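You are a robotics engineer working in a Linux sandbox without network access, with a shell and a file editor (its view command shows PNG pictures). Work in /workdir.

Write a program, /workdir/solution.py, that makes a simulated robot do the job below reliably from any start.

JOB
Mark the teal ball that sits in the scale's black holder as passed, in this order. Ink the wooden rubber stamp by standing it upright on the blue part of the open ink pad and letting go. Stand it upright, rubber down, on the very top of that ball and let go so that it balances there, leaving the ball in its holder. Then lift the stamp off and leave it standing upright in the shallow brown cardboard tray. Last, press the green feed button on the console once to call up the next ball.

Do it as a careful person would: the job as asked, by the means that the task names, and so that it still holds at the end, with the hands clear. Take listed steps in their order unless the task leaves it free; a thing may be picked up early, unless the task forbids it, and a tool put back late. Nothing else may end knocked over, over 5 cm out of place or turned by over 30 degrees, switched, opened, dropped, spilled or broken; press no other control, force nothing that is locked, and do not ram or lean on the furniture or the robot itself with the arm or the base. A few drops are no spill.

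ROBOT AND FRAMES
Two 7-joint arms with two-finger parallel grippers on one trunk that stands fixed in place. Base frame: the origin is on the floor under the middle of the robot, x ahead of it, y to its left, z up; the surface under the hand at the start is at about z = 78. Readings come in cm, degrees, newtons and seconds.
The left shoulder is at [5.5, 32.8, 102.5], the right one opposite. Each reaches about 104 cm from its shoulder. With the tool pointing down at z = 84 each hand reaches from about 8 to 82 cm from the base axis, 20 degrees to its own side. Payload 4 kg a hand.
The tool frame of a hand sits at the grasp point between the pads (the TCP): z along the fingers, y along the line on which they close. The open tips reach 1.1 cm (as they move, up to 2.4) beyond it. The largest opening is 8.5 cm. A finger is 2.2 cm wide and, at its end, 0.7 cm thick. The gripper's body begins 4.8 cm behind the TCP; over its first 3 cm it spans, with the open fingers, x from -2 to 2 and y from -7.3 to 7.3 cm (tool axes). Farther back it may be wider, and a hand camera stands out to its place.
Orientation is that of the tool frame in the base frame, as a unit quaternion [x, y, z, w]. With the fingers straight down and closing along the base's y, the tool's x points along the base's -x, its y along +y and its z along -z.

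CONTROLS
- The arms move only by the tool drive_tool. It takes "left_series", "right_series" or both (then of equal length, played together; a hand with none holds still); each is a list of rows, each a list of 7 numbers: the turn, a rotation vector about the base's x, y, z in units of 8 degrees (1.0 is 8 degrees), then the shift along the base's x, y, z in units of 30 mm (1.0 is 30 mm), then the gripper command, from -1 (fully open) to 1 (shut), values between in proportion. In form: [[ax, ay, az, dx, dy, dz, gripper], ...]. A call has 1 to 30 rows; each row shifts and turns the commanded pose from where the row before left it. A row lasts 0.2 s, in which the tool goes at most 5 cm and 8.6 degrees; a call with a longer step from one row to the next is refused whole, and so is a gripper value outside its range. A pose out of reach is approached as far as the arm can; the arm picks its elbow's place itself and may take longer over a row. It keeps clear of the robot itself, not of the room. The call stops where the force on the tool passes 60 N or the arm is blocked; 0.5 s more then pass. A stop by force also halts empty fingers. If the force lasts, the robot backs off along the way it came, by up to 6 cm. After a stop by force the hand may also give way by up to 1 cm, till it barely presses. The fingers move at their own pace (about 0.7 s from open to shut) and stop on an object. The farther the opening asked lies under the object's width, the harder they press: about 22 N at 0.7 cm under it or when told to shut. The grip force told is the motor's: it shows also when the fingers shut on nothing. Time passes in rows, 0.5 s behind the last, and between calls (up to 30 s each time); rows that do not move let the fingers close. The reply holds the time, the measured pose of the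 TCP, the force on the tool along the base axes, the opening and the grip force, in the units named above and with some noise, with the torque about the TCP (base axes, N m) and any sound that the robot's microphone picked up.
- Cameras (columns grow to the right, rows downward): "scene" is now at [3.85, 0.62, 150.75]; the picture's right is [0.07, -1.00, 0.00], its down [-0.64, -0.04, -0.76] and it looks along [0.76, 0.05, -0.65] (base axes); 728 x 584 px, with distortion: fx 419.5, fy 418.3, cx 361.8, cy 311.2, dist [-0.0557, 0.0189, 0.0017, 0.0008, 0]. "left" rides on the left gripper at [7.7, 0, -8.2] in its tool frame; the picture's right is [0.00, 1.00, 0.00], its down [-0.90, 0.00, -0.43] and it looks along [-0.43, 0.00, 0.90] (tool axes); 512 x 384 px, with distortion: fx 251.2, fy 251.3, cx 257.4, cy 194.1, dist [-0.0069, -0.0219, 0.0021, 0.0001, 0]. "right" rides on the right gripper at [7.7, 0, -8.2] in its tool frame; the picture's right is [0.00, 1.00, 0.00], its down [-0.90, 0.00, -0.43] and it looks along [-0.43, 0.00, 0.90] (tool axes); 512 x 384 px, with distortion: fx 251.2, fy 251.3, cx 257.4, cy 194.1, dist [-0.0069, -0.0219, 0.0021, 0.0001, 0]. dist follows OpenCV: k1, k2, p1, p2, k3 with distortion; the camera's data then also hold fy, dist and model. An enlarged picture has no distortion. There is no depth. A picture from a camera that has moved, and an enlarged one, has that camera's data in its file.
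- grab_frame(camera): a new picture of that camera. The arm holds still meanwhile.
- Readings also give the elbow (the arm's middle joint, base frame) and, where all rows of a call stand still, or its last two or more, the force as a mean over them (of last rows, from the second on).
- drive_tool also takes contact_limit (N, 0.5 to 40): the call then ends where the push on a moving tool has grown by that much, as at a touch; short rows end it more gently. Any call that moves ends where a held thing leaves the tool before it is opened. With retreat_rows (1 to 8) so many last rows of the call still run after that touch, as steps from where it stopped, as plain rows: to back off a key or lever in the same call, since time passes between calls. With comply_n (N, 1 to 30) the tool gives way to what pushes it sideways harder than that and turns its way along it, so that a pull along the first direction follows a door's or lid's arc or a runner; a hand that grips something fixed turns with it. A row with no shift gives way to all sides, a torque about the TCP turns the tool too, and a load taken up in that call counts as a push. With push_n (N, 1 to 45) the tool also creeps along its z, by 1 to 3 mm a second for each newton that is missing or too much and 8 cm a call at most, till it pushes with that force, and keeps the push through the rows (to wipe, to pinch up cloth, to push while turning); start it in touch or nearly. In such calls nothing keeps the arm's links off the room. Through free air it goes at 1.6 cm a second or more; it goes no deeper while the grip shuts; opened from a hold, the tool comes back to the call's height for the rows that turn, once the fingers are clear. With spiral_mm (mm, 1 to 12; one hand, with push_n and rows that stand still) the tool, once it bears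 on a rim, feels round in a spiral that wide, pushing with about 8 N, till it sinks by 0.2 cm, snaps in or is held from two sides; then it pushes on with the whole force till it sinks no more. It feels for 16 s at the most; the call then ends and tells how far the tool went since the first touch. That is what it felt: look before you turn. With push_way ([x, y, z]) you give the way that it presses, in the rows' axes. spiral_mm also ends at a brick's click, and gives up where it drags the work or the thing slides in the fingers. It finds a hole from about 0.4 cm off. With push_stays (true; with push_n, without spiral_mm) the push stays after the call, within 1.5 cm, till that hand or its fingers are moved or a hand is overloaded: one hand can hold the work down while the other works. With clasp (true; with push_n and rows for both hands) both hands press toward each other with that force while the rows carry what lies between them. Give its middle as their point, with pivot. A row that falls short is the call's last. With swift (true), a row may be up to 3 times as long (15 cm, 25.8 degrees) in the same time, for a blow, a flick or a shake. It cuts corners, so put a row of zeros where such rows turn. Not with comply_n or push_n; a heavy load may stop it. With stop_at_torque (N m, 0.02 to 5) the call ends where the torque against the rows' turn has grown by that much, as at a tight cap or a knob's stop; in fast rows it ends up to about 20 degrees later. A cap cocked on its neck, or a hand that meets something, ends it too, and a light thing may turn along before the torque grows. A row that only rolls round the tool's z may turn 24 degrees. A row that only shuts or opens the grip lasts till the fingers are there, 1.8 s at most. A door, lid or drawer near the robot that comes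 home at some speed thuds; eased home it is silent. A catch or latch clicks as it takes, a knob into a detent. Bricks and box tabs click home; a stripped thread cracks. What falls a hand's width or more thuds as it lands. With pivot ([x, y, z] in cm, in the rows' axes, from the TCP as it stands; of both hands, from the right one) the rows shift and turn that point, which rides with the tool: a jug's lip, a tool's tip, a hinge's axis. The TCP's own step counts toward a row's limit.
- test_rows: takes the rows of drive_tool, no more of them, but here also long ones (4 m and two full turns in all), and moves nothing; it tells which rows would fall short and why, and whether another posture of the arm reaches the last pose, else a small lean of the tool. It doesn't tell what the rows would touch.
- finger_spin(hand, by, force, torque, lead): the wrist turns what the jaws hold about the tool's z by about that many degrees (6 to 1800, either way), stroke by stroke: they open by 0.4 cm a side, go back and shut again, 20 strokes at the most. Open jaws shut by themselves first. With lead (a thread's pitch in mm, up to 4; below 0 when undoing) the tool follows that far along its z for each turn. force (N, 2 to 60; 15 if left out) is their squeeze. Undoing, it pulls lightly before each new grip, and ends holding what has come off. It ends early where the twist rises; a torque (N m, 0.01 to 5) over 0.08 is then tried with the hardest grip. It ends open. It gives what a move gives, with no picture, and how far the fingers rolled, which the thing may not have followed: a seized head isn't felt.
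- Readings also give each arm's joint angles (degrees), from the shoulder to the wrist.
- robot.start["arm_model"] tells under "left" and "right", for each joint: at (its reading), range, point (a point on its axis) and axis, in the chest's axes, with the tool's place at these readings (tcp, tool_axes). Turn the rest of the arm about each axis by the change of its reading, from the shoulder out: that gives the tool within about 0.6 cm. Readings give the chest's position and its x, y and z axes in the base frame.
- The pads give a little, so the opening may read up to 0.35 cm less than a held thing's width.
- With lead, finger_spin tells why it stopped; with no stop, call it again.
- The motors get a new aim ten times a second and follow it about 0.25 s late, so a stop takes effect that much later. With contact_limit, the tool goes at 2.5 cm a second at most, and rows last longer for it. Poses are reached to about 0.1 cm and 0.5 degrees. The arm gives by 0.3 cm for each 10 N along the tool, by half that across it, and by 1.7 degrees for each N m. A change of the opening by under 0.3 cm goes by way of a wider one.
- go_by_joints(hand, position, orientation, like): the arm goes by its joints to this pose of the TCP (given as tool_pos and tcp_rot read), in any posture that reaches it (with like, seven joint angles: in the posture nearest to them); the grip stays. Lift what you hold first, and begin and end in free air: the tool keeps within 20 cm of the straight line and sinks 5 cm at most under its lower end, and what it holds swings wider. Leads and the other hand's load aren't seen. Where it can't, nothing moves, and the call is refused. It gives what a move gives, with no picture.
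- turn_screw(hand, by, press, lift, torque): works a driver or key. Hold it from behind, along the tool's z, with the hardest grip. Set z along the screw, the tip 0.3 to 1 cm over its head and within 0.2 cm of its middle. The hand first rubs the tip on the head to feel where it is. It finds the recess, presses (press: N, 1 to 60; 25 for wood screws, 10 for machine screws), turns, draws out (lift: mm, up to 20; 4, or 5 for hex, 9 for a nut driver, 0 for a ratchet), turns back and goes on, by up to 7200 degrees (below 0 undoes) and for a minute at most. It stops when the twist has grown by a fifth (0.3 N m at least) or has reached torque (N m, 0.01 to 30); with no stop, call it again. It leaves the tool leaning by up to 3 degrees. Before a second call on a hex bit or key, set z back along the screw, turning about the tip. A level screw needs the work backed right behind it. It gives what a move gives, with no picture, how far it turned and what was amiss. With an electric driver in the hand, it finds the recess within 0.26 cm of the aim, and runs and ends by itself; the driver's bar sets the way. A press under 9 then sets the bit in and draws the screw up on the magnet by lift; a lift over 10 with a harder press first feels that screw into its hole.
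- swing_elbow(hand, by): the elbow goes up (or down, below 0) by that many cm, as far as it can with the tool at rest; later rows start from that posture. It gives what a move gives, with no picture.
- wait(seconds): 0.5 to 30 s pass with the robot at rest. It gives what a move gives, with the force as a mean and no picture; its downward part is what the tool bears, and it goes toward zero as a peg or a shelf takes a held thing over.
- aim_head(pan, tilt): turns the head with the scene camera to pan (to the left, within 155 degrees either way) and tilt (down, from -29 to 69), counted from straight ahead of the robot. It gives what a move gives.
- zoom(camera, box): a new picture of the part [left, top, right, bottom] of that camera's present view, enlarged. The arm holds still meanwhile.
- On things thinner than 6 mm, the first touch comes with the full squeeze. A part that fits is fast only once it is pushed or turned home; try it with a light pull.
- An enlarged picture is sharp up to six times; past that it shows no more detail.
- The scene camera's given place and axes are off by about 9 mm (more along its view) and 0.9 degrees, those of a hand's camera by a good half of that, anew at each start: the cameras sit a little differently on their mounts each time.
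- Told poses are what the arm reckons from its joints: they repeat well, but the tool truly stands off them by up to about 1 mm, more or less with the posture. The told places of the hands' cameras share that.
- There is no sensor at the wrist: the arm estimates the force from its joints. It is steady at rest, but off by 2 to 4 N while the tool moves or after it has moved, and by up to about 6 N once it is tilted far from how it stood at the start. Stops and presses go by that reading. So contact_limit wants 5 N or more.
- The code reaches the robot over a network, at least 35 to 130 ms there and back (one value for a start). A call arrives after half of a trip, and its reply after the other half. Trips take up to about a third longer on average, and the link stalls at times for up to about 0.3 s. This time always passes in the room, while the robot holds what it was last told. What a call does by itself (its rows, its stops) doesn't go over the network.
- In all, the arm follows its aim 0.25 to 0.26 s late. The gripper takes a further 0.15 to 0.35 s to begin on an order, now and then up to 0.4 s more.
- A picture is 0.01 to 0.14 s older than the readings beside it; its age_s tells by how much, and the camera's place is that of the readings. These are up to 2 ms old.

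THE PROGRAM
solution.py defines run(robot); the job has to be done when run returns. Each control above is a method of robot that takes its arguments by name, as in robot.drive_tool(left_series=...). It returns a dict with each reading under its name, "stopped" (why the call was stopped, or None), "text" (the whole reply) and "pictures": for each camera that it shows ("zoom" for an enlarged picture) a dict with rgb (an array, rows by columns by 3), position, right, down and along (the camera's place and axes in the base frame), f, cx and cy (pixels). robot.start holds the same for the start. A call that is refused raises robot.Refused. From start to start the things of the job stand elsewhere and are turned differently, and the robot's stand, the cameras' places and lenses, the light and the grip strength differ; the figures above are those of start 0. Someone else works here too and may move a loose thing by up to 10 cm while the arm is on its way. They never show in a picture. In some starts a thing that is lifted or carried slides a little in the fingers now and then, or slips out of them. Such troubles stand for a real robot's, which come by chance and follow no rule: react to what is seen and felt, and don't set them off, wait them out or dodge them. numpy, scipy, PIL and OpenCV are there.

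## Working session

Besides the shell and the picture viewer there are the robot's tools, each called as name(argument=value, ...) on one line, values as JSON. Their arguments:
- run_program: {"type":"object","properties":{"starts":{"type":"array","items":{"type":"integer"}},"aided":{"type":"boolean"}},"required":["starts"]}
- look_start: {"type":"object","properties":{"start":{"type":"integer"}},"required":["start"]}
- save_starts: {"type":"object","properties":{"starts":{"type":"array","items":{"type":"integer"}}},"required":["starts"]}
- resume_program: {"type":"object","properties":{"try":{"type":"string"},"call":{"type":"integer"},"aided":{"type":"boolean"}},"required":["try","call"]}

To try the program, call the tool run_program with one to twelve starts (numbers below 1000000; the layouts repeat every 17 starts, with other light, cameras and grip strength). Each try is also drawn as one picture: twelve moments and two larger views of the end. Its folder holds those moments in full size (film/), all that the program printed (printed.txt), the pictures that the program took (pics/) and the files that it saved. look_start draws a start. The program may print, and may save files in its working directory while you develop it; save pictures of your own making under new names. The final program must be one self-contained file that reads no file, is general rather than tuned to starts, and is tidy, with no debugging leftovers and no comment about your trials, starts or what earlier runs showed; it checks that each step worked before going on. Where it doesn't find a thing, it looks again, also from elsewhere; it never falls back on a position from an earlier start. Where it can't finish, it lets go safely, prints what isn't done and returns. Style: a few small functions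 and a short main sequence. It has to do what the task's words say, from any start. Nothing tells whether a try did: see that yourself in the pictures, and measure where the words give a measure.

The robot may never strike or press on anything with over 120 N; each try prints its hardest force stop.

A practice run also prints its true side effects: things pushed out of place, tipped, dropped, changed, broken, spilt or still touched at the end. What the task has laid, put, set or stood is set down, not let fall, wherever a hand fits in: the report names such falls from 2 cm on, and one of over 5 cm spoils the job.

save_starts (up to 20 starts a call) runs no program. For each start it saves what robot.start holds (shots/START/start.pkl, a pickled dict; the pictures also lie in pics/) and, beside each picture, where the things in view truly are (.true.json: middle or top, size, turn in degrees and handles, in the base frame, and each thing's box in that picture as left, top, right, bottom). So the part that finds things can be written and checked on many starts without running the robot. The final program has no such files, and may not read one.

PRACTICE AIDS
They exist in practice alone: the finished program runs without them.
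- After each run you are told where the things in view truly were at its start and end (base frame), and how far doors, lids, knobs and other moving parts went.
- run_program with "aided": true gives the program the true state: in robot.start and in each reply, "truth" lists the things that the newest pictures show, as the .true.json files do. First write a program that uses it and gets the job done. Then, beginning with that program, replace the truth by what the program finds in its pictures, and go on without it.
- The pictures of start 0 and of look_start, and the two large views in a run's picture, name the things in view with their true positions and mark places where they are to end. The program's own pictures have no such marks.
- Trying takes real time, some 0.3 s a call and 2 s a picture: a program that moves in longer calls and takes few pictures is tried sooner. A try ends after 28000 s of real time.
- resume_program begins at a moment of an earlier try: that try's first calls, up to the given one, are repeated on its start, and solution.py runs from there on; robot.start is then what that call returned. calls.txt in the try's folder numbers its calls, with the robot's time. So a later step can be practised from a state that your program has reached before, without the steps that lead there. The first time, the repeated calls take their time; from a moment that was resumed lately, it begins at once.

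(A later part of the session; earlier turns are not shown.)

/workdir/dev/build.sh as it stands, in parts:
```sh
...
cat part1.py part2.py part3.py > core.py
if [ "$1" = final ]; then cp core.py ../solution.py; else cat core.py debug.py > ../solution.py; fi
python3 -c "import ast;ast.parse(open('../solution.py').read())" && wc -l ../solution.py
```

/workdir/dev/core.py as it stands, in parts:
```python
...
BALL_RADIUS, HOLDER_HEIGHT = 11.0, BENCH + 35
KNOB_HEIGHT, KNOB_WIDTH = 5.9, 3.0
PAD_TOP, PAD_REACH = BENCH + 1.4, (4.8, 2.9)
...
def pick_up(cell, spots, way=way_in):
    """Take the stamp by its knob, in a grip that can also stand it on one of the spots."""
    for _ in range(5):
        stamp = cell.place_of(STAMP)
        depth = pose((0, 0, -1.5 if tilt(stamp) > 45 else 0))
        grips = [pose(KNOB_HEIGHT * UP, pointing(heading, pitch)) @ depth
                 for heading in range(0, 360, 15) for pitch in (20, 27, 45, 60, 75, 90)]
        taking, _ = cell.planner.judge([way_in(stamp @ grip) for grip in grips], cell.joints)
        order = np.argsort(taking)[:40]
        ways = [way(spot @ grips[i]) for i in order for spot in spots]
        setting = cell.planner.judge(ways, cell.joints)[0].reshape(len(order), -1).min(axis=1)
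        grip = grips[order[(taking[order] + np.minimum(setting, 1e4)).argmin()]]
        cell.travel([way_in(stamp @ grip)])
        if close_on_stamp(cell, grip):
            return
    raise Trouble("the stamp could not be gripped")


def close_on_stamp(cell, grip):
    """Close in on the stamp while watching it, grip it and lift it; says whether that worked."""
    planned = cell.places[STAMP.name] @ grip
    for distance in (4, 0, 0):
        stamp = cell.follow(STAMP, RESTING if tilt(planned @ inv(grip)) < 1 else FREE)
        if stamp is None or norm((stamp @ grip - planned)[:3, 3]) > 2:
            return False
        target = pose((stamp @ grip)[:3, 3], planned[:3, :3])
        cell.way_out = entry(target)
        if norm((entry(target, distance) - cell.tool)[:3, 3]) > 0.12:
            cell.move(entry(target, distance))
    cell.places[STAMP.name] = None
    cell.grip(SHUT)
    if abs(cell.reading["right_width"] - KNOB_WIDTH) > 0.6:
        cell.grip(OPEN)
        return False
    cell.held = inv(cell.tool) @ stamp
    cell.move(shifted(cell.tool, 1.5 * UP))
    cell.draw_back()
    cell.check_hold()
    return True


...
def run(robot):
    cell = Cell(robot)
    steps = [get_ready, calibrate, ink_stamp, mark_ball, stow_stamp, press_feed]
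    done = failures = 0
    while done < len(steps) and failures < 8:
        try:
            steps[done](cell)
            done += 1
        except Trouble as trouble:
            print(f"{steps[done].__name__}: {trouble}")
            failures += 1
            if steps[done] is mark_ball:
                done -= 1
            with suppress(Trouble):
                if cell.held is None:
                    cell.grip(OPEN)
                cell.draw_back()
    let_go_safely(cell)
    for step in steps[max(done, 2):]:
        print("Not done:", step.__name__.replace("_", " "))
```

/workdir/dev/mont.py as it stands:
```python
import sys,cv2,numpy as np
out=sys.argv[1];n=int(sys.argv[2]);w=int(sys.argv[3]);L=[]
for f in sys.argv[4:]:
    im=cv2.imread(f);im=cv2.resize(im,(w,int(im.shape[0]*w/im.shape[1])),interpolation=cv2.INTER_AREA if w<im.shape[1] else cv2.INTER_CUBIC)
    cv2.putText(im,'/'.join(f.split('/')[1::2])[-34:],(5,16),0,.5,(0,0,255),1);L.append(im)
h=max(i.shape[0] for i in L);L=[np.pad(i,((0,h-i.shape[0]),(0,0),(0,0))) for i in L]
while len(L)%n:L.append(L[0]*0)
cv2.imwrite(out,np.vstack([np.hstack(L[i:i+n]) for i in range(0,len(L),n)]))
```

```bash
cd /workdir && for s in 3 6 15; do ls runs/008_start$s/pics | grep -v json | tail -8 | tr '\n' ' '; echo; done; grep -A14 slipped runs/008_start15/log.txt | cut -c1-150 | tail -12;  grep -A12 slipped runs/008_start3/log.txt | cut -c1-150 | tail -9; grep -A60 slipped runs/008_start1/log.txt | grep -v go_by | cut -c1-170 | head -32; f() { ls runs/008_start$1/pics/*$2.png | tail -$3; }; python3 dev/mont.py dev/a.png 3 660 $(f 3 right 1) $(f 6 right 1) $(f 6 scene 1) $(f 15 right 3)
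```

```text
076_zoom.png 081_right.png 082_scene.png 084_right.png 090_zoom.png 092_zoom.png 094_zoom.png 099_right.png 
078_zoom.png 081_right.png 082_scene.png 084_right.png 091_zoom.png 092_right.png 093_scene.png 098_right.png 
146_right.png 147_scene.png 149_right.png 150_scene.png 152_right.png 153_scene.png 155_right.png 156_scene.png 
    43 detect stamp None 
    44 detect stamp None 
45 go_by 67.6 [ 41.39  -4.59 106.72] [  34   20  -31   86 -144  -81   77] gap 12.2@10 F [-1.4, -0.7, -1.2] w 8.49 like [ 0  0 -1  0  0  0 -1]  
    46 detect stamp None 
    47 detect stamp None 
48 go_by 72.0 [ 40.04  24.65 106.67] [  58   45  -32   45 -134  -86  108] gap 9.4@11 F [0.7, 1.4, -0.6] w 8.49 like [-1  1 -2  0  2 -1 -1]  
    49 detect stamp None 
    50 detect stamp None 
51 go_by 74.2 [ 51.99   6.65 106.74] [  40   41  -30   54 -136  -90   88] gap 13.9@1 F [-1.1, 0.7, 0.1] w 8.49 like [0 0 0 0 0 0 0]  
    52 detect stamp None 
    53 detect stamp None 
54 go_by 79.5 [ 41.84 -13.32 106.79] [  26   19  -29   87 -148  -88   62] gap 12.7@1 F [0.2, 0.7, -0.2] w 8.49 like [1 0 1 0 0 0 1]  
67 go_by 100.1 [ 45.77  -2.78 104.61] [  39   24  -30   94 -125  -75   70] gap 11.1@10 F [-2.3, 1.4, 0.0] w 8.48 like [ 0  0  0  0  1 -1 -1]  
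    68 detect stamp [62.03 -9.85 79.5 ] tilt 90 err [-0.02  0.   -0.  ] yaw -74/-74.0 tilt 89
69 go_by 104.6 [ 60.36  -4.42 110.  ] [ 44  24 -10 108 -81 -58  99] gap 9.7@10 F [-3.6, 3.7, -0.5] w 8.48 like [0 0 0 0 0 0 0]  
70 go_by 107.7 [ 61.1   -3.38 104.39] [ 48  25  10 122 -36 -40 128] gap 8.3@10 F [-3.4, 2.4, -0.7] w 8.48 like [ 0  0  1  0  1  0 -1]  
71 go_by 110.7 [ 51.61 -12.9   89.79] [ 52  26  30 136   7 -23 159] gap 7.2@10 F [-4.7, 2.9, -0.7] w 8.48 like [ 0  0  0  0 -1  0  1]  
    72 track stamp OK iou 0.96 at [62.1  -9.77 79.31] d [ 0.07  0.08 -0.18] tilt 87.5 err [ 0.04  0.11 -0.03] yaw -74/-74.0 tilt 89
73 drive 113.8 [ 54.12 -12.16  84.37] [ 47  37  26 133   9 -32 155] gap 4.7@8 F [-3.3, 1.5, -0.7] w 8.48 15  
    74 track stamp OK iou 0.97 at [61.96 -9.79 79.39] d [-0.13 -0.02  0.07] tilt 87.1 err [-0.09  0.08  0.07] yaw -74/-74.0 tilt 89
75 drive 116.1 [ 55.33 -11.7   80.92] [ 46  44  25 132   8 -37 154] gap 1.2@8 F [-4.7, 3.5, 1.7] w 8.52 15  
mark_ball: the stamp slipped out of the fingers
70 drive 108.8 [ 51.31  -1.47 106.24] [  59   30   -9   98 -106  -75   58] gap 5.1@10 F [-3.5, 1.2, -0.1] w 8.53   
    71 detect stamp [ 60.57 -14.89  79.5 ] tilt 90 err [ 0.07 -0.1  -0.  ] yaw -93/-93.0 tilt 89
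    78 track stamp OK iou 0.96 at [ 60.52 -14.88  79.37] d [-0.05  0.01 -0.13] tilt 87.5 err [ 0.03 -0.08  0.03] yaw -93/-93.0 tilt 89
79 drive 128.8 [ 52.06 -14.33  84.36] [ 38  35  -2 132 126  37  16] gap 4.7@8 F [-0.5, 0.0, 1.6] w 8.53 15  
    80 track stamp OK iou 0.97 at [ 60.39 -14.88  79.43] d [-0.13 -0.01  0.06] tilt 87.0 err [-0.1  -0.08  0.12] yaw -93/-93.0 tilt 89
81 drive 131.1 [ 53.53 -14.55  80.87] [ 35  42  -3 130 132  41  11] gap 1.2@8 F [-2.0, 1.3, 0.3] w 8.53 15  
    82 track stamp OK iou 0.95 at [ 60.44 -14.87  79.46] d [0.05 0.01 0.03] tilt 88.6 err [-0.05 -0.06  0.05] yaw -93/-93.0 tilt 89
83 drive 131.9 [ 53.51 -14.45  80.7 ] [ 34  42  -4 130 133  41  10] gap 1.0@8 F [-1.3, 0.8, 0.5] w 8.53 15  
84 drive 133.7 [ 53.51 -14.45  80.71] [ 34  42  -4 130 133  41  10] gap 1.0@8 F [-1.3, 0.5, 0.8] w 2.96   
85 drive 134.8 [ 53.47 -14.44  82.18] [ 35  39  -3 130 131  39  13] gap 2.5@8 F [-1.6, -0.7, -2.7] w 2.96 15  
86 drive 136.6 [ 49.68 -14.28  89.95] [ 43  24   1 133 111  32  30] gap 8.1@1 F [-0.3, -0.9, -1.6] w 2.96   
    87 track stamp OK iou 0.93 at [ 56.81 -14.74  88.62] d [ 0.2   0.02 -0.07] tilt 88.3 err [ 0.12 -0.11  0.04] yaw -94/-94.0 tilt 89
    92 track ink pad OK iou 0.95 at [44.15  4.8  79.38] d [-0.14 -0.01 -0.  ] tilt 0.0 err [-0.05 -0.1 ] yaw -175/-175.0
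93 drive 149.1 [44.23  3.76 89.12] [ 40  38  28 108 104 -61 -46] gap 6.3@0 F [0.1, -1.6, 1.5] w 2.96 15  
    94 track stamp OK iou 0.98 at [43.99  5.11 82.16] d [-0.07  0.26  0.23] tilt 3.2 err [-0.05  0.02  0.06] yaw -174/-168.0 tilt 2
95 drive 150.4 [44.3   3.77 87.39] [ 42  38  28 110 102 -57 -46] gap 7.5@0 F [-0.9, 0.0, 1.0] w 2.96 15  
    96 track stamp OK iou 0.99 at [44.25  4.76 80.28] d [-0.02 -0.04 -0.1 ] tilt 0.4 err [ 0.02 -0.04 -0.02] yaw -174/-170.0 tilt 2
97 drive 154.8 [44.3   3.81 86.52] [ 42  39  28 110 101 -56 -46] gap 7.0@8 F [-1.2, -1.5, 1.5] w 2.96 5 stopped in row 19 (right hand): the force on the tool changed by a
98 drive 156.6 [44.29  3.81 86.51] [ 42  39  27 110 101 -56 -46] gap 7.0@8 F [-1.5, -1.5, 0.5] w 8.53   
99 drive 158.6 [44.73 -0.04 95.86] [ 38  29  30 106 113 -66 -55] gap 4.2@1 F [1.3, -0.4, -0.2] w 8.53   
100 wait 160.6 [44.69 -0.01 95.84] [ 38  29  30 106 113 -66 -55] gap 4.2@1 F [1.1, -0.3, 0.4] w 8.53   
    101 track stamp OK iou 0.96 at [44.25  4.83 79.47] d [0.05 0.03 0.08] tilt 1.4 err [0.06 0.04 0.06] yaw -170/-171.0 tilt 0
    102 track ink pad OK iou 0.91 at [44.2   4.85 79.37] d [ 0.05  0.05 -0.01] tilt 0.0 err [-0.   -0.05] yaw -175/-175.0
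    106 track stamp OK iou 0.96 at [44.33  4.69 79.4 ] d [ 0.08 -0.14 -0.  ] tilt 0.0 err [ 0.13 -0.02 -0.  ] yaw -170/-171.0 tilt 0
107 drive 172.5 [42.84  4.4  88.97] [  47   34  -26  119   94   50 -136] gap 9.5@1 F [0.6, -0.2, 1.7] w 8.53 15  
    108 track stamp OK iou 0.96 at [44.29  4.65 79.41] d [-0.04 -0.04  0.01] tilt 0.0 err [ 0.09 -0.05  0.01] yaw -172/-171.0 tilt 0
109 drive 174.8 [44.29  4.55 85.29] [  47   40  -24  119  101   50 -143] gap 5.8@8 F [-0.5, 0.4, 1.9] w 8.53 15  
    110 track stamp OK iou 0.97 at [44.29  4.69 79.42] d [-0.    0.05  0.01] tilt 0.0 err [ 0.08 -0.01  0.02] yaw -171/-171.0 tilt 0
111 drive 175.7 [44.29  4.79 85.38] [  47   40  -24  118  101   50 -142] gap 5.9@8 F [0.4, -0.7, 0.8] w 8.53 15  
112 drive 177.6 [44.28  4.77 85.37] [  47   40  -24  118  100   50 -142] gap 5.9@8 F [0.6, -0.7, 1.0] w 2.92   
113 drive 178.8 [44.28  4.76 86.85] [  47   38  -24  118   98   50 -138] gap 7.3@8 F [0.9, 0.0, -1.8] w 2.92 15  
```

View /workdir/dev/a.png

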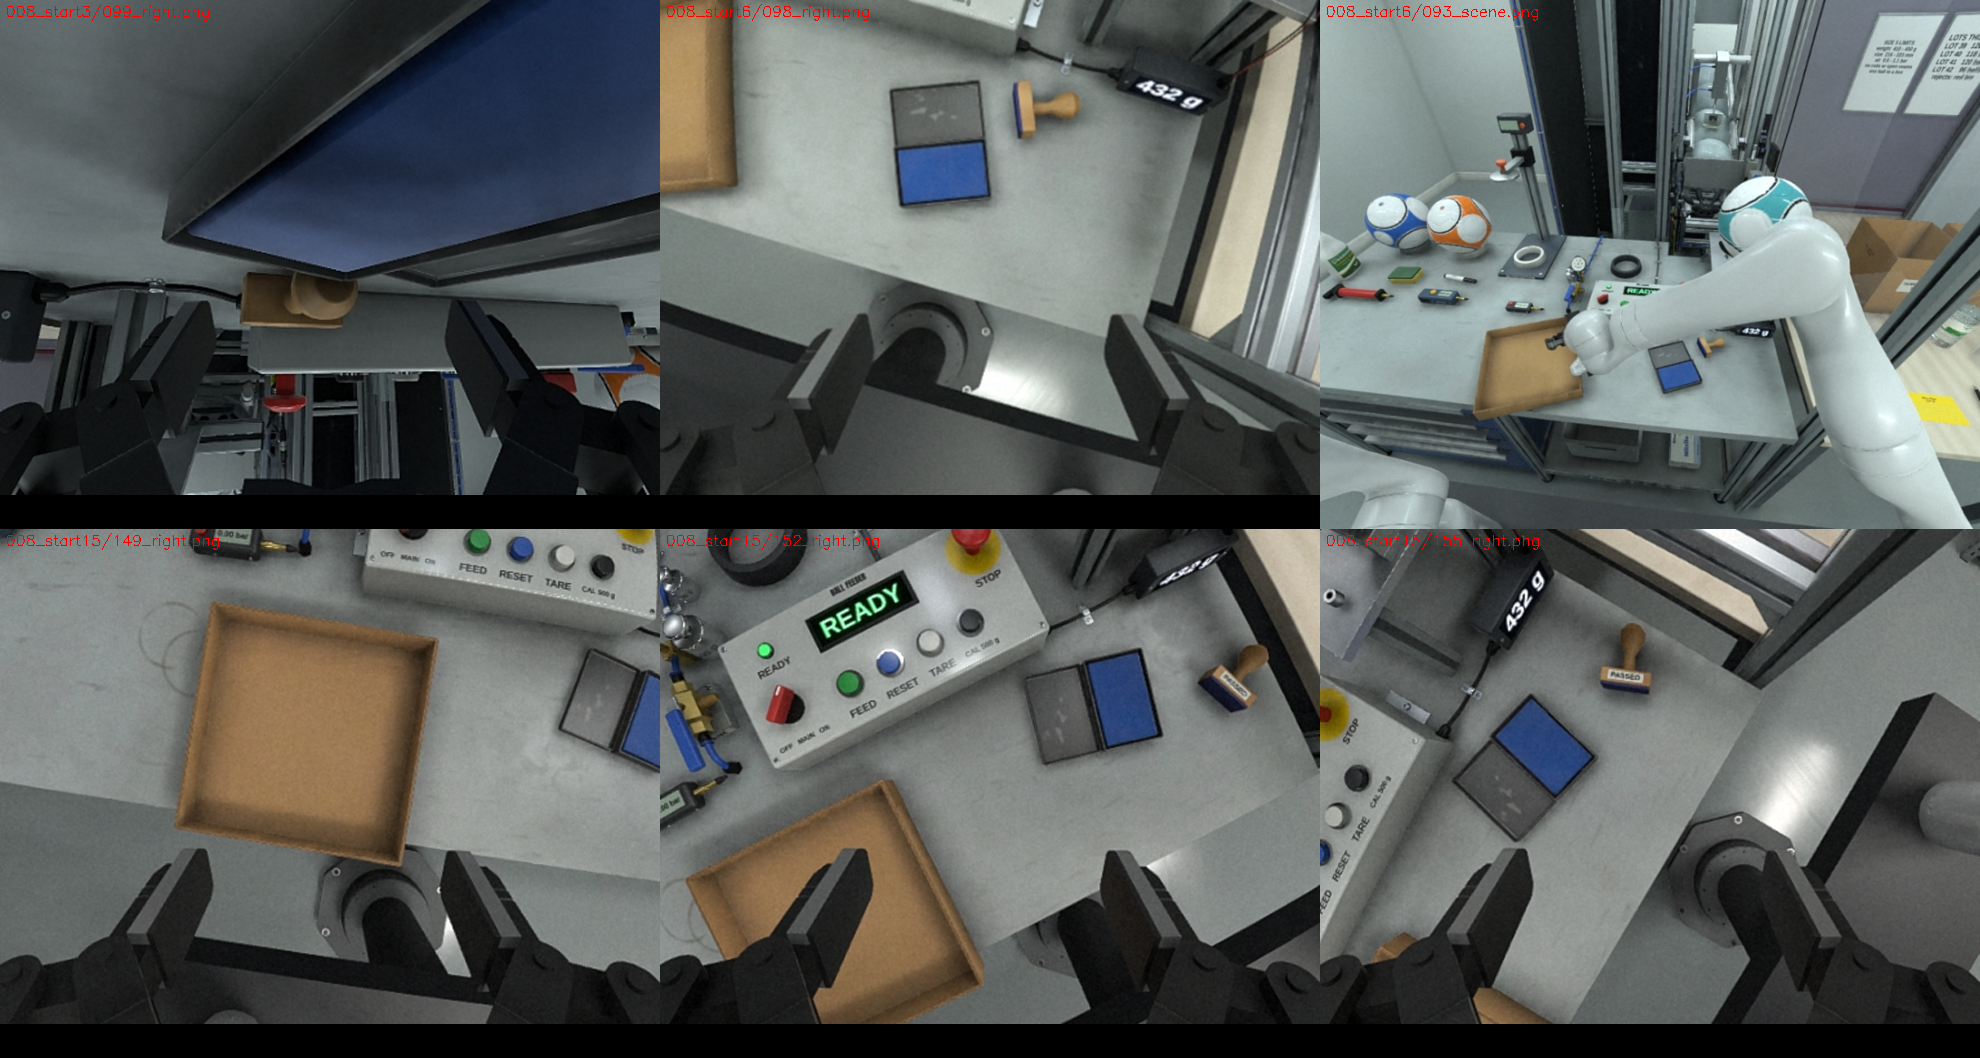

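```bash
cd /workdir && sed -n '54,72p' runs/008_start6/calls.txt | cut -c1-200; cd dev && python3 - <<'E'
s=open('core.py').read()
s=s.replace("KNOB_HEIGHT, KNOB_WIDTH = 5.9, 3.0","KNOB_HEIGHT, KNOB_WIDTH = 4.0, 2.3")
s=s.replace("for pitch in (20, 27, 45, 60, 75, 90)]","for pitch in (15, 20, 25)]")
s=s.replace("KNOB_WIDTH) > 0.6","KNOB_WIDTH) > 1.2")
s=s.replace("failures < 8","failures < 1")
open('../solution.py','w').write(s+open('debug.py').read())
E
```

```text
54 80.9 s zoom
55 84.1 s drive_tool
56 84.2 s zoom
57 86.4 s drive_tool
58 86.5 s zoom
59 88.6 s drive_tool
60 89.8 s drive_tool
61 91.6 s drive_tool
62 91.7 s zoom
63 94.1 s go_by_joints
64 96.1 s drive_tool
65 96.3 s grab_frame
66 97.7 s grab_frame
67 101.8 s go_by_joints
68 101.9 s grab_frame
69 107.0 s go_by_joints
70 109.8 s go_by_joints
71 112.6 s go_by_joints
72 115.5 s go_by_joints
```

run_program(starts=[1,3,6], aided=true)

```text
start 1: the program ran to its end; ended at 161 s after 117 calls; force stops 0; side effects: none; picture: runs/009_start1/film.png
truly, at the start (base frame, cm): rubber stamp middle [38.4, -13.9, 81.7], turned -35.0 degrees; ink pad top [44.2, 4.9, 79.4], turned -175.0 degrees; soccer ball middle [69.8, -16.9, 113.0], turned -90.0 degrees; box lid top [47.8, 25.2, 78.4], turned 90.0 degrees; feed button middle [65.8, 18.5, 83.9], slid to -0.0 (shut 0.0, open 0.4); scale ball holder middle [69.9, -16.9, 100.5], slid to 0.06 (shut -0.1, open 0.4); box lid middle [47.8, 25.2, 80.0], turned 90.0 degrees; main switch middle [66.6, 25.5, 84.5], turned to 90.0 degrees (shut 0.0, open 90.0); air valve lever middle [69.1, 37.0, 84.0], turned to 90.0 degrees (shut 0.0, open 90.0); ink pad middle [44.5, 1.3, 78.8], turned -175.0 degrees; emergency stop middle [72.9,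 0.5, 85.9], slid to 0.0 (shut 0.0, open 0.8); calibrate button middle [65.8, 4.4, 83.9], slid to -0.0 (shut 0.0, open 0.4); index card middle [43.0, -48.0, 78.1], turned -87.0 degrees
truly, at the end (base frame, cm): rubber stamp middle [46.7, 24.5, 82.1], turned 54.0 degrees; ink pad top [44.2, 4.9, 79.4], turned -175.0 degrees; soccer ball middle [69.8, -16.9, 113.0], turned -90.0 degrees; box lid top [47.7, 25.1, 78.4], turned 90.0 degrees; feed button middle [65.8, 18.5, 83.9], slid to -0.0 (shut 0.0, open 0.4); box lid middle [47.7, 25.1, 80.0], turned 90.0 degrees; ink pad middle [44.5, 1.3, 78.8], turned -175.0 degrees; main switch middle [66.6, 25.5, 84.5], turned to 90.0 degrees (shut 0.0, open 90.0); reset button middle [65.8, 13.8, 83.9], slid to -0.0 (shut 0.0, open 0.4); tare button middle [65.8, 9.1, 83.9], slid to -0.0 (shut 0.0, open 0.4); calibrate button middle [65.8, 4.4, 83.9], slid to -0.0 (shut 0.0, open 0.4); air valve lever middle [69.1, 37.0, 84.0], turned to 90.0 degrees (shut 0.0, open 90.0); emergency stop middle [72.9, 0.5, 85.9], slid to 0.0 (shut 0.0, open 0.8); pressure gauge middle [65.0, 51.3, 79.1], turned -90.0 degrees; bleed button middle [65.0, 56.0, 80.4], slid to -0.0 (shut 0.0, open 0.4); test weight middle [81.0, 40.1, 80.9], turned -90.0 degrees
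truly, parts that move: feed button slides from 0 (shut) to 4 (open) mm: -0 at the start, -0 to -0 on the way, -0 at the end; scale ball holder slides from -1 (shut) to 4 (open) mm: 0.6 at the start, 0.6 to 0.6 on the way, 0.6 at the end; main switch turns from 0 (shut) to 90 (open) degrees: 90 at the start, 90 to 90 on the way, 90 at the end; air valve lever turns from 0 (shut) to 90 (open) degrees: 90 at the start, 90 to 90 on the way, 90 at the end; emergency stop slides from 0 (shut) to 8 (open) mm: 0 at the start, 0 to 0 on the way, 0 at the end; calibrate button slides from 0 (shut) to 4 (open) mm: -0 at the start, -0 to -0 on the way, -0 at the end; tare button slides from 0 (shut) to 4 (open) mm: -0 at the start, -0 to -0 on the way, -0 at the end; reset button slides from 0 (shut) to 4 (open) mm: -0 at the start, -0 to -0 on the way, -0 at the end
ink_stamp: the ink pad does not stay in its place
Not done: ink stamp
Not done: mark ball
Not done: stow stamp
Not done: press feed
cpu 7

start 3: the program ran to its end; ended at 141 s after 102 calls; force stops 0; side effects: stamp tipped; stamp on the floor; stamp was dropped, not set down; rubber stamp was let fall 79 cm into its place; picture: runs/009_start3/film.png
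truly, at the start (base frame, cm): rubber stamp middle [46.6, -24.5, 81.7], turned 81.0 degrees; ink pad top [48.9, -8.3, 79.4], turned -24.0 degrees; soccer ball middle [74.8, -26.9, 113.0], turned -90.0 degrees; box lid top [49.0, 33.7, 78.4], turned -102.0 degrees; feed button middle [70.8, 8.5, 83.9], slid to -0.0 (shut 0.0, open 0.4); scale ball holder middle [74.9, -26.9, 100.5], slid to 0.06 (shut -0.1, open 0.4); box lid middle [49.0, 33.7, 80.0], turned -102.0 degrees; ink pad middle [50.3, -5.0, 78.8], turned -24.0 degrees; calibrate button middle [70.8, -5.6, 83.9], slid to -0.0 (shut 0.0, open 0.4); emergency stop middle [77.9, -9.5, 85.9], slid to 0.0 (shut 0.0, open 0.8); tare button middle [70.8, -0.9, 83.9], slid to -0.0 (shut 0.0, open 0.4)
truly, at the end (base frame, cm): rubber stamp middle [27.7, -2.3, 2.9], turned -65.0 degrees; ink pad top [48.9, -8.3, 79.4], turned -24.0 degrees; soccer ball middle [74.8, -26.9, 113.0], turned -90.0 degrees; box lid top [49.0, 33.7, 78.4], turned -102.0 degrees; feed button middle [70.8, 8.5, 83.9], slid to -0.0 (shut 0.0, open 0.4); box lid middle [49.0, 33.7, 80.0], turned -102.0 degrees; ink pad middle [50.3, -5.0, 78.8], turned -24.0 degrees; main switch middle [71.6, 15.5, 84.5], turned to 90.0 degrees (shut 0.0, open 90.0); air valve lever middle [74.1, 27.0, 84.0], turned to 90.0 degrees (shut 0.0, open 90.0); reset button middle [70.8, 3.8, 83.9], slid to -0.0 (shut 0.0, open 0.4)
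truly, parts that move: feed button slides from 0 (shut) to 4 (open) mm: -0 at the start, -0 to -0 on the way, -0 at the end; scale ball holder slides from -1 (shut) to 4 (open) mm: 0.6 at the start, 0.6 to 0.6 on the way, 0.6 at the end; calibrate button slides from 0 (shut) to 4 (open) mm: -0 at the start, -0 to -0 on the way, -0 at the end; emergency stop slides from 0 (shut) to 8 (open) mm: 0 at the start, 0 to 0 on the way, 0 at the end; tare button slides from 0 (shut) to 4 (open) mm: -0 at the start, -0 to -0 on the way, -0 at the end; reset button slides from 0 (shut) to 4 (open) mm: -0 at the start, -0 to -0 on the way, -0 at the end; main switch turns from 0 (shut) to 90 (open) degrees: 90 at the start, 90 to 90 on the way, 90 at the end; air valve lever turns from 0 (shut) to 90 (open) degrees: 90 at the start, 90 to 90 on the way, 90 at the end
ink_stamp: the ink pad does not stay in its place
Not done: ink stamp
Not done: mark ball
Not done: stow stamp
Not done: press feed
cpu 7

start 6: the program ran to its end; ended at 106 s after 72 calls; force stops 0; side effects: stamp tipped; stamp on the floor; picture: runs/009_start6/film.png
truly, at the start (base frame, cm): rubber stamp middle [35.5, -6.1, 81.7], turned -175.0 degrees; ink pad top [45.5, -4.0, 79.4], turned -68.0 degrees; soccer ball middle [69.8, -21.9, 113.0], turned -90.0 degrees; box lid top [44.7, 36.3, 78.4], turned 110.0 degrees; feed button middle [65.8, 13.5, 83.9], slid to -0.0 (shut 0.0, open 0.4); scale ball holder middle [69.9, -21.9, 100.5], slid to 0.06 (shut -0.1, open 0.4); box lid middle [44.7, 36.3, 80.0], turned 110.0 degrees; ink pad middle [48.9, -2.6, 78.8], turned -68.0 degrees; calibrate button middle [65.8, -0.6, 83.9], slid to -0.0 (shut 0.0, open 0.4); emergency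 stop middle [72.9, -4.5, 85.9], slid to 0.0 (shut 0.0, open 0.8); main switch middle [66.6, 20.5, 84.5], turned to 90.0 degrees (shut 0.0, open 90.0); air valve lever middle [69.1, 32.0, 84.0], turned to 90.0 degrees (shut 0.0, open 90.0); tare button middle [65.8, 4.1, 83.9], slid to -0.0 (shut 0.0, open 0.4)
truly, at the end (base frame, cm): rubber stamp middle [26.2, -23.7, 77.8], turned 147.0 degrees; ink pad top [45.8, -3.5, 79.4], turned -66.0 degrees; soccer ball middle [69.8, -21.9, 113.0], turned -90.0 degrees; box lid top [43.8, 35.3, 78.4], turned 110.0 degrees; feed button middle [65.8, 13.5, 83.9], slid to -0.0 (shut 0.0, open 0.4); ink pad middle [49.1, -2.1, 78.8], turned -66.0 degrees; calibrate button middle [65.8, -0.6, 83.9], slid to -0.0 (shut 0.0, open 0.4); scale ball holder middle [69.9, -21.9, 100.5], slid to 0.06 (shut -0.1, open 0.4); tare button middle [65.8, 4.1, 83.9], slid to -0.0 (shut 0.0, open 0.4); reset button middle [65.8, 8.8, 83.9], slid to -0.0 (shut 0.0, open 0.4); emergency stop middle [72.9, -4.5, 85.9], slid to 0.0 (shut 0.0, open 0.8); main switch middle [66.6, 20.5, 84.5], turned to 90.0 degrees (shut 0.0, open 90.0)
truly, parts that move: feed button slides from 0 (shut) to 4 (open) mm: -0 at the start, -0 to -0 on the way, -0 at the end; scale ball holder slides from -1 (shut) to 4 (open) mm: 0.6 at the start, 0.6 to 0.6 on the way, 0.6 at the end; calibrate button slides from 0 (shut) to 4 (open) mm: -0 at the start, -0 to -0 on the way, -0 at the end; emergency stop slides from 0 (shut) to 8 (open) mm: 0 at the start, 0 to 0 on the way, 0 at the end; main switch turns from 0 (shut) to 90 (open) degrees: 90 at the start, 90 to 90 on the way, 90 at the end; air valve lever turns from 0 (shut) to 90 (open) degrees: 90 at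 the start, 90 to 90 on the way, 90 at the end; tare button slides from 0 (shut) to 4 (open) mm: -0 at the start, -0 to -0 on the way, -0 at the end; reset button slides from 0 (shut) to 4 (open) mm: -0 at the start, -0 to -0 on the way, -0 at the end
ink_stamp: the arm cannot get there
Not done: ink stamp
Not done: mark ball
Not done: stow stamp
Not done: press feed
cpu 5
```

```bash
cd /workdir && ls dev runs && cat dev/build.sh && cat dev/part1.py
```

```text
dev:
a.png
aided1.py
b.png
build.sh
col.py
common.py
core.py
debug.py
kin.py
m0.png
m1.png
m2.png
meas.py
ml.png
mont.py
mr.png
p12.py
part1.py
part2.py
part3.py
pr.sh
summ.py
t_ball.py
t_cast.py
t_kin.py
t_mask.py
t_pad.py
t_scene.py
t_teal.py
t_views.py

runs:
002_start0
003_start0
004_start0
005_start0
006_start0
007_start0
008_start1
008_start15
008_start3
008_start6
008_start9
009_start1
009_start3
009_start6
cd /workdir/dev
cat part1.py part2.py part3.py > core.py
if [ "$1" = final ]; then cp core.py ../solution.py; else cat core.py debug.py > ../solution.py; fi
python3 -c "import ast;ast.parse(open('../solution.py').read())" && wc -l ../solution.py
"""Ink the stamp, balance it on the ball, stand it in the tray, press FEED.

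The right arm does the work. Lengths are in cm and angles in degrees; a pose is
a 4 x 4 matrix, in the base frame unless its name says otherwise.
"""
from collections import namedtuple
from contextlib import suppress
from itertools import accumulate, product

import cv2
import numpy as np
from numpy.linalg import inv, norm
from scipy.ndimage import binary_fill_holes, map_coordinates
from scipy.optimize import least_squares
from scipy.spatial import ConvexHull
from scipy.spatial.transform import Rotation

UP = np.array([0.0, 0.0, 1.0])
OPEN, SHUT = -1.0, 1.0

# Sizes of the things and of the hand.
BENCH = 78.0
BALL_RADIUS, HOLDER_HEIGHT = 11.0, BENCH + 35
KNOB_HEIGHT, KNOB_WIDTH = 5.9, 3.0
PAD_TOP, PAD_REACH = BENCH + 1.4, (4.8, 2.9)
TRAY_FLOOR = BENCH + 0.4
BUTTON_TOP, BUTTON_WIDTH, BUTTON_SPACING = BENCH + 6.3, 1.8, 4.7
FINGER_REACH = 2.4
SIGHT_LINE = np.array([-0.27, 0, 0.96])

# What the arm must keep clear of, as boxes. The station's are measured from the ball's middle.
POST = np.array([-35.5, -15.0])
STATION = np.array([
    [(-37.5, -17.0, -120), (-33.0, -13.0, 100)],    # guard post
    [(-35.0, -16.0, -120), (100.0, -14.5, 100)],    # guard pane
    [(-8.0, -11.0, -120), (100.0, 10.0, -16)],      # scale and its display
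    [(-9.0, -9.0, -120), (100.0, 9.0, -8)],         # ball holder
    [(-8.5, 13.0, -120), (100.0, 47.0, -29)],       # console
    [(1.0, 15.0, -120), (5.0, 20.0, -25.5)],        # emergency stop
    [(20.0, -17.0, -120), (100.0, 90.0, 100)],      # ball feeder
])
BENCH_AND_ROBOT = np.array([
    [(-100, -100, 0), (200, 100, BENCH)],
    [(-8, -4, 0), (2, 4, 150)],                     # mast
    [(-8, -9, 142), (7, 9, 165)],                   # head
    [(-5, 26, 0), (12, 90, 150)],                   # parked left arm
    [(0, 52, 0), (31, 90, 150)],
])
PARKED = (22, 68, 118)

# Spheres that cover the hand and the wrist, in the tool frame: middle and radius.
HAND = np.array([
    (0, 4.6, 0, 1.5), (0, -4.6, 0, 1.5), (0, 5.3, -6, 2.2), (0, -5.3, -6, 2.2),
    (0, 0, -10, 4.2), (0, 0, -15, 4.6), (0, 0, -21, 4.7), (0, 0, -26, 4.7), (0, 0, -31, 6),
    (7.7, 0, -9.5, 3), (5.5, 3, -16, 2.5), (5.5, -3, -16, 2.5),
])

# Views of the ball for calibration: heading from the ball's bearing, pitch, roll, distance.
BALL_VIEWS = [(-20, 35, 0, 42), (-15, 25, -50, 42), (-50, 20, -50, 30),
              (-35, 5, 50, 30), (-15, 50, 50, 30)]


class Trouble(Exception):
    """A step did not work out."""


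# ------------------------------------------------------------------ geometry

def pose(position=(0, 0, 0), rotation=np.eye(3)):
    result = np.eye(4)
    result[:3, :3], result[:3, 3] = rotation, position
    return result


def turn(axes, angles):
    return Rotation.from_euler(axes, angles, degrees=True).as_matrix()


def nudge(change):
    """The pose of a shift and a rotation vector, six numbers in all."""
    return pose(change[:3], Rotation.from_rotvec(change[3:], degrees=True).as_matrix())


def apply(frame, points):
    return np.asarray(points) @ frame[:3, :3].T + frame[:3, 3]


def shifted(frame, offset):
    return pose(offset) @ frame


def pointing(heading, pitch, roll=0):
    """Tool axes for fingers that point pitch degrees below the level, camera on top."""
    return turn("ZYZ", (heading, 90 + pitch, 180 + roll))


def tilt(frame):
    return np.degrees(np.arccos(np.clip(frame[2, 2], -1, 1)))


def yaw(frame):
    return np.degrees(np.arctan2(frame[1, 0], frame[0, 0]))


def box(xs, ys, zs):
    return np.array(list(product(xs, ys, zs)), float)


def turned(*profile):
    """Corner points of a round body, from (height, radius) pairs."""
    angles = np.radians(np.arange(0, 360, 12))
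    return np.array([(r * np.cos(a), r * np.sin(a), z) for z, r in profile for a in angles])


# -------------------------------------------------------------------- vision

# A thing is a union of convex parts of one colour; rests are the ways it can lie.
Thing = namedtuple("Thing", "name colour parts rests")
STAMP = Thing(
    "stamp", "brown",
    [box((-2.87, 2.87), (-1.47, 1.47), (0.3, 1.8)), turned((1.8, 0.8), (4.0, 0.6)),
     turned((4.0, 0.6), (5.6, 1.4), (6.6, 1.5), (7.4, 0.92))],
    [pose((0, 0, BENCH + height), turn("z", a) @ axes) for height, axes, span in
     ((0, np.eye(3), 180), (1.5, turn("x", 90), 360), (3.3, turn("y", 106), 360))
     for a in range(0, span, 45)])
PAD = Thing("ink pad", "blue", [box((-5.2, 5.2), (-3.3, 3.3), (-0.05, 0))],
            [pose((0, 0, PAD_TOP), turn("z", a)) for a in range(0, 180, 45)])
TRAY = Thing("tray", "brown", [box((-12.7, 12.7), (-12.7, 12.7), (-0.4, 3.6))],
             [pose((0, 0, TRAY_FLOOR), turn("z", a)) for a in range(0, 90, 22)])

# How far a fit may stray from its guess: three shifts, then three turns.
RESTING = np.array([5, 5, 0.03, 0.1, 0.1, 60])
FREE = np.array([2, 2, 0.15, 5, 5, 30])
IN_HAND = np.array([0.4, 0.15, 0.4, 3, 8, 3])


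def chroma(rgb):
    """Per pixel, how much redder than blue and how much greener than both it is."""
    r, g, b = np.log(cv2.GaussianBlur(rgb.astype(np.float32), (0, 0), 0.7) + 8).transpose(2, 0, 1)
    return np.dstack([r - b, g - (r + b) / 2])


def finger_parts(width):
    """Convex parts, in the tool frame, that cover the fingers with a little to spare."""
    inner = width / 2 - 0.15
    tip = FINGER_REACH + 0.2 - 1.2 * (width / 8.5) ** 2
    finger = [box((-1.3, 1.3), (inner, inner + 1.7), (tip - 6, tip)),
              np.vstack([box((-2.1, 2.1), (inner + 0.3, inner + 2.6), (tip - 4,)),
                         box((-2.1, 2.1), (1.0, 7.5), (-6.5,))])]
    return finger + [part * (1, -1, 1) for part in finger]


class Picture:
    """A picture freed of lens distortion and colour cast, with its camera's pose."""

    def __init__(self, data, cast, correction=np.eye(4)):
        self.lens = np.array([[data["f"], 0, data["cx"]],
                              [0, data.get("fy", data["f"]), data["cy"]], [0, 0, 1.0]])
        self.rgb = cv2.undistort(data["rgb"], self.lens, np.array(data.get("dist", np.zeros(5))))
        self.pose = camera_pose(data) @ correction
        warm, green = (chroma(self.rgb) - cast).transpose(2, 0, 1)
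        self.masks = {"brown": (warm > 0.3) & (green > -0.1) & (green < 0.2),
                      "blue": (warm < -0.45) & (green < 0.1),
                      "teal": (warm < -0.4) & (green > 0.17),
                      "green": (green > 0.35) & (abs(warm) < 0.9)}
        self.hidden = ~self.rgb.any(axis=2)
        self.hidden[[0, -1], :] = self.hidden[:, [0, -1]] = True

    def project(self, points):
        local = apply(inv(self.pose), points)
        return (local @ self.lens.T)[..., :2] / np.maximum(local[..., 2:], 0.5)

    def rays(self, pixels):
        rays = np.insert(np.asarray(pixels, float), 2, 1, axis=-1) @ inv(self.lens).T
        return rays @ self.pose[:3, :3].T / norm(rays, axis=-1, keepdims=True)

    def on_level(self, pixels, height):
        rays = self.rays(pixels)
        return self.pose[:3, 3] + rays * (height - self.pose[2, 3]) / rays[..., 2:]

    def draw(self, parts, frame):
        """The silhouette of convex parts."""
        canvas = np.zeros(self.hidden.shape, np.uint8)
        for part in parts:
            corners = np.round(self.project(apply(frame, part)) * 8).astype(np.int32)
            cv2.fillConvexPoly(canvas, cv2.convexHull(corners), 1, shift=3)
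        return canvas > 0

    def shows(self, points):
        """The share of the points that lie in plain view."""
        return 1 - map_coordinates(self.hidden * 1.0, self.project(points).T[::-1], order=0, cval=1).mean()

    def blobs(self, colour):
        mask = (self.masks[colour] & ~self.hidden).astype(np.uint8)
        count, labels, stats, _ = cv2.connectedComponentsWithStats(mask)
        return [labels == i for i in range(1, count) if stats[i, cv2.CC_STAT_AREA] >= 12]


def camera_pose(data):
    axes = Rotation.from_matrix(np.array([data["right"], data["down"], data["along"]]).T)
    return pose(data["position"], axes.as_matrix())


def grown(mask, pixels):
    return cv2.dilate(mask.astype(np.uint8), np.ones((2 * pixels + 1,) * 2, np.uint8)) > 0


def pixels_of(mask):
    return np.argwhere(mask)[:, ::-1].astype(float)


def outline_distance(picture, thing, frame, pixels):
    """How far pixels lie outside the thing's silhouette; below zero inside it."""
    sides = [ConvexHull(picture.project(apply(frame, part))).equations for part in thing.parts]
    return np.min([(pixels @ s[:, :2].T + s[:, 2]).max(axis=1) for s in sides], axis=0)


def fit(picture, thing, blob, guess, spread, about=None):
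    """Move a thing's pose until its outline lies on the blob's; gives pose and overlap."""
    about = pose(guess[:3, 3]) if about is None else about
    rim = (blob & grown(~blob, 1)) | (~blob & grown(blob, 1))
    edge = pixels_of(rim & ~grown(picture.hidden, 3))
    if len(edge) < 20:
        return guess, 0.0
    edge = edge[::len(edge) // 250 + 1]

    def moved(x):
        return about @ nudge(x * spread) @ inv(about) @ guess

    def misfit(x, slack):
        gap = outline_distance(picture, thing, moved(x), edge) / slack
        return np.r_[np.sign(gap) * np.sqrt(np.log1p(gap ** 2)) * 8 / np.sqrt(len(edge)), x]

    x = np.zeros(6)
    for slack in (np.sqrt(blob.sum()) / 12 + 1, 1.5):
        x = least_squares(misfit, x, args=(slack,), max_nfev=15).x
    drawn = picture.draw(thing.parts, moved(x))[~picture.hidden]
    blob = blob[~picture.hidden]
    return moved(x), (drawn & blob).sum() / (drawn | blob).sum()


def track(picture, thing, guess, spread, about=None):
    """The thing's pose if it shows close to the guess, else None."""
    drawn = picture.draw(thing.parts, guess)
    near = grown(drawn, int(np.sqrt(drawn.sum()) / 4) + 1)
    blobs = [b for b in picture.blobs(thing.colour) if (b & drawn).any()]
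    if not blobs:
        return None
    blob = binary_fill_holes(np.any(blobs, axis=0)) & near
    found, overlap = fit(picture, thing, blob, guess, spread, about)
    return found if overlap > 0.8 else None


def on_bench(point, ball):
    """Whether a point lies over the free part of the bench, in front of the console."""
    return -42 < point[0] - ball[0] < -6 and -13 < point[1] - ball[1] < 90


def detect(picture, thing, ball):
    """The pose of a thing that rests anywhere on the bench, or None."""
    fits = []
    for blob, rest in product(picture.blobs(thing.colour), thing.rests):
        middle = apply(rest, np.vstack(thing.parts)).mean(axis=0)
        spot = picture.on_level(pixels_of(blob).mean(axis=0), middle[2])
        guess = shifted(rest, spot - middle)
        area = (picture.draw(thing.parts, guess) & ~picture.hidden).sum()
        if on_bench(spot, ball) and 0.4 * area < blob.sum() < 1.8 * area:
            fits.append(fit(picture, thing, blob, guess, RESTING))
    fits = [f for f in fits if all(picture.shows(apply(f[0], part)) > 0.7 for part in thing.parts)]
    found, overlap = max(fits, key=lambda f: f[1], default=(None, 0))
    return found if overlap > 0.72 else None


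def shows_outline(picture, thing, frame):
    """Whether the picture has edges along the thing's outline, whatever its colour."""
    drawn = picture.draw(thing.parts, frame)
    rim = drawn & grown(~drawn, 1) & ~picture.hidden
    edges = cv2.Canny(cv2.GaussianBlur(picture.rgb, (0, 0), 1.5), 8, 16) > 0
    return (grown(edges, 5) & rim).sum() > 0.6 * rim.sum()


def detect_ball(picture):
    """The middle of the teal ball at the holder's height, roughly if it is half hidden."""
    teal = picture.blobs("teal")
    if sum(map(np.sum, teal)) < 300:
        return None
    middle, _ = cv2.minEnclosingCircle(pixels_of(np.any(teal, axis=0)).astype(np.float32))
    rough = picture.on_level(middle, HOLDER_HEIGHT)
    ball = measure_ball(picture, rough, 5)
    return rough if ball is None or abs(ball[2] - HOLDER_HEIGHT) > 3 else ball


def measure_ball(picture, guess, reach):
    """The ball's middle from its outline, sought within reach cm of the guess; or None."""
    origin = picture.pose[:3, 3]
    axis = (guess - origin) / norm(guess - origin)
    cone = np.arcsin(BALL_RADIUS / norm(guess - origin))
    side = np.cross(axis, picture.pose[:3, 0])
    across = np.array([side, np.cross(axis, side)]) / norm(side)
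    bearings = np.radians(np.arange(0, 360, 1.5))
    spokes = np.c_[np.cos(bearings), np.sin(bearings), np.ones_like(bearings)]
    pixel = 1 / picture.lens[0, 0]
    count = int(cone * reach / BALL_RADIUS / pixel) + 2

    # Edge strength along spokes that cross the expected outline.
    angles = cone + pixel * np.arange(-2 * count, 2 * count + 1)
    rays = (axis * np.cos(angles)[:, None]
            + (spokes[:, :2] @ across)[:, None] * np.sin(angles)[:, None])
    at = picture.project(origin + 50 * rays).transpose(2, 0, 1)[::-1]
    smooth = cv2.GaussianBlur(picture.rgb.astype(np.float32), (0, 0), 0.8)
    colours = np.dstack([map_coordinates(smooth[..., c], at, order=1) for c in range(3)])
    visible = map_coordinates(grown(picture.hidden, 3).astype(float), at, order=0, cval=1) == 0
    edges = norm(np.gradient(colours, axis=1), axis=2) * visible

    # The circle that most spokes vote for.
    steps = np.unique(np.linspace(-count, count, 41).round())
    circles = np.array(list(product(steps, steps, steps[abs(steps) <= count / 3 + 1])))
    votes = cv2.blur(edges / (edges + 6), (count // 20 * 2 + 1, 1))
    columns = np.clip(circles @ spokes.T + 2 * count, 0, 4 * count).round().astype(int)
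    rows = np.arange(len(spokes))
    circle = circles[votes[rows, columns].sum(axis=1).argmax()]

    # The cone through the edges next to that circle.
    for window in (count // 20 + 3, 3, 2):
        expected = np.clip(spokes @ circle + 2 * count, window + 1, 4 * count - window - 1)
        nearby = expected.round().astype(int)[:, None] + np.arange(-window, window + 1)
        peak = nearby[rows, edges[rows[:, None], nearby].argmax(axis=1)]
        before, top, after = (edges[rows, peak + k] for k in (-1, 0, 1))
        good = (top > 3) & (top >= before) & (top > after) & (before * after > 0)
        if good.sum() < 70:
            return None
        offset = (peak + (after - before) / np.maximum(4 * top - 2 * (before + after), 1e-6))[good]
        circle = least_squares(lambda c: spokes[good] @ c + 2 * count - offset, circle,
                               loss="cauchy", f_scale=0.5).x
    angle = (cone + pixel * (offset - 2 * count))[:, None]
    rim = axis * np.cos(angle) + spokes[good, :2] @ across * np.sin(angle)
    best = least_squares(lambda m: (norm(np.cross(rim, m), axis=1) - BALL_RADIUS) / norm(m) / pixel,
                         guess - origin, loss="cauchy", f_scale=0.5)
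    return origin + best.x if (abs(best.fun) < 1).sum() > 70 else None


def detect_button(picture):
    """The top of the FEED button, the green one beside the blue one; or None."""
    def buttons(colour):
        for blob in picture.blobs(colour):
            spots = picture.on_level(pixels_of(blob), BUTTON_TOP - 0.15)
            widths = 4 * np.sqrt(np.linalg.eigvalsh(np.cov(spots[:, :2].T)) + 1e-9)
            if 0.7 * BUTTON_WIDTH < widths[0] and widths[1] < 1.6 * BUTTON_WIDTH:
                yield spots.mean(axis=0) + 0.15 * UP

    for green, blue in product(buttons("green"), buttons("blue")):
        if abs(norm(green - blue) - BUTTON_SPACING) < 0.7:
            return pose(green)
    return None
```

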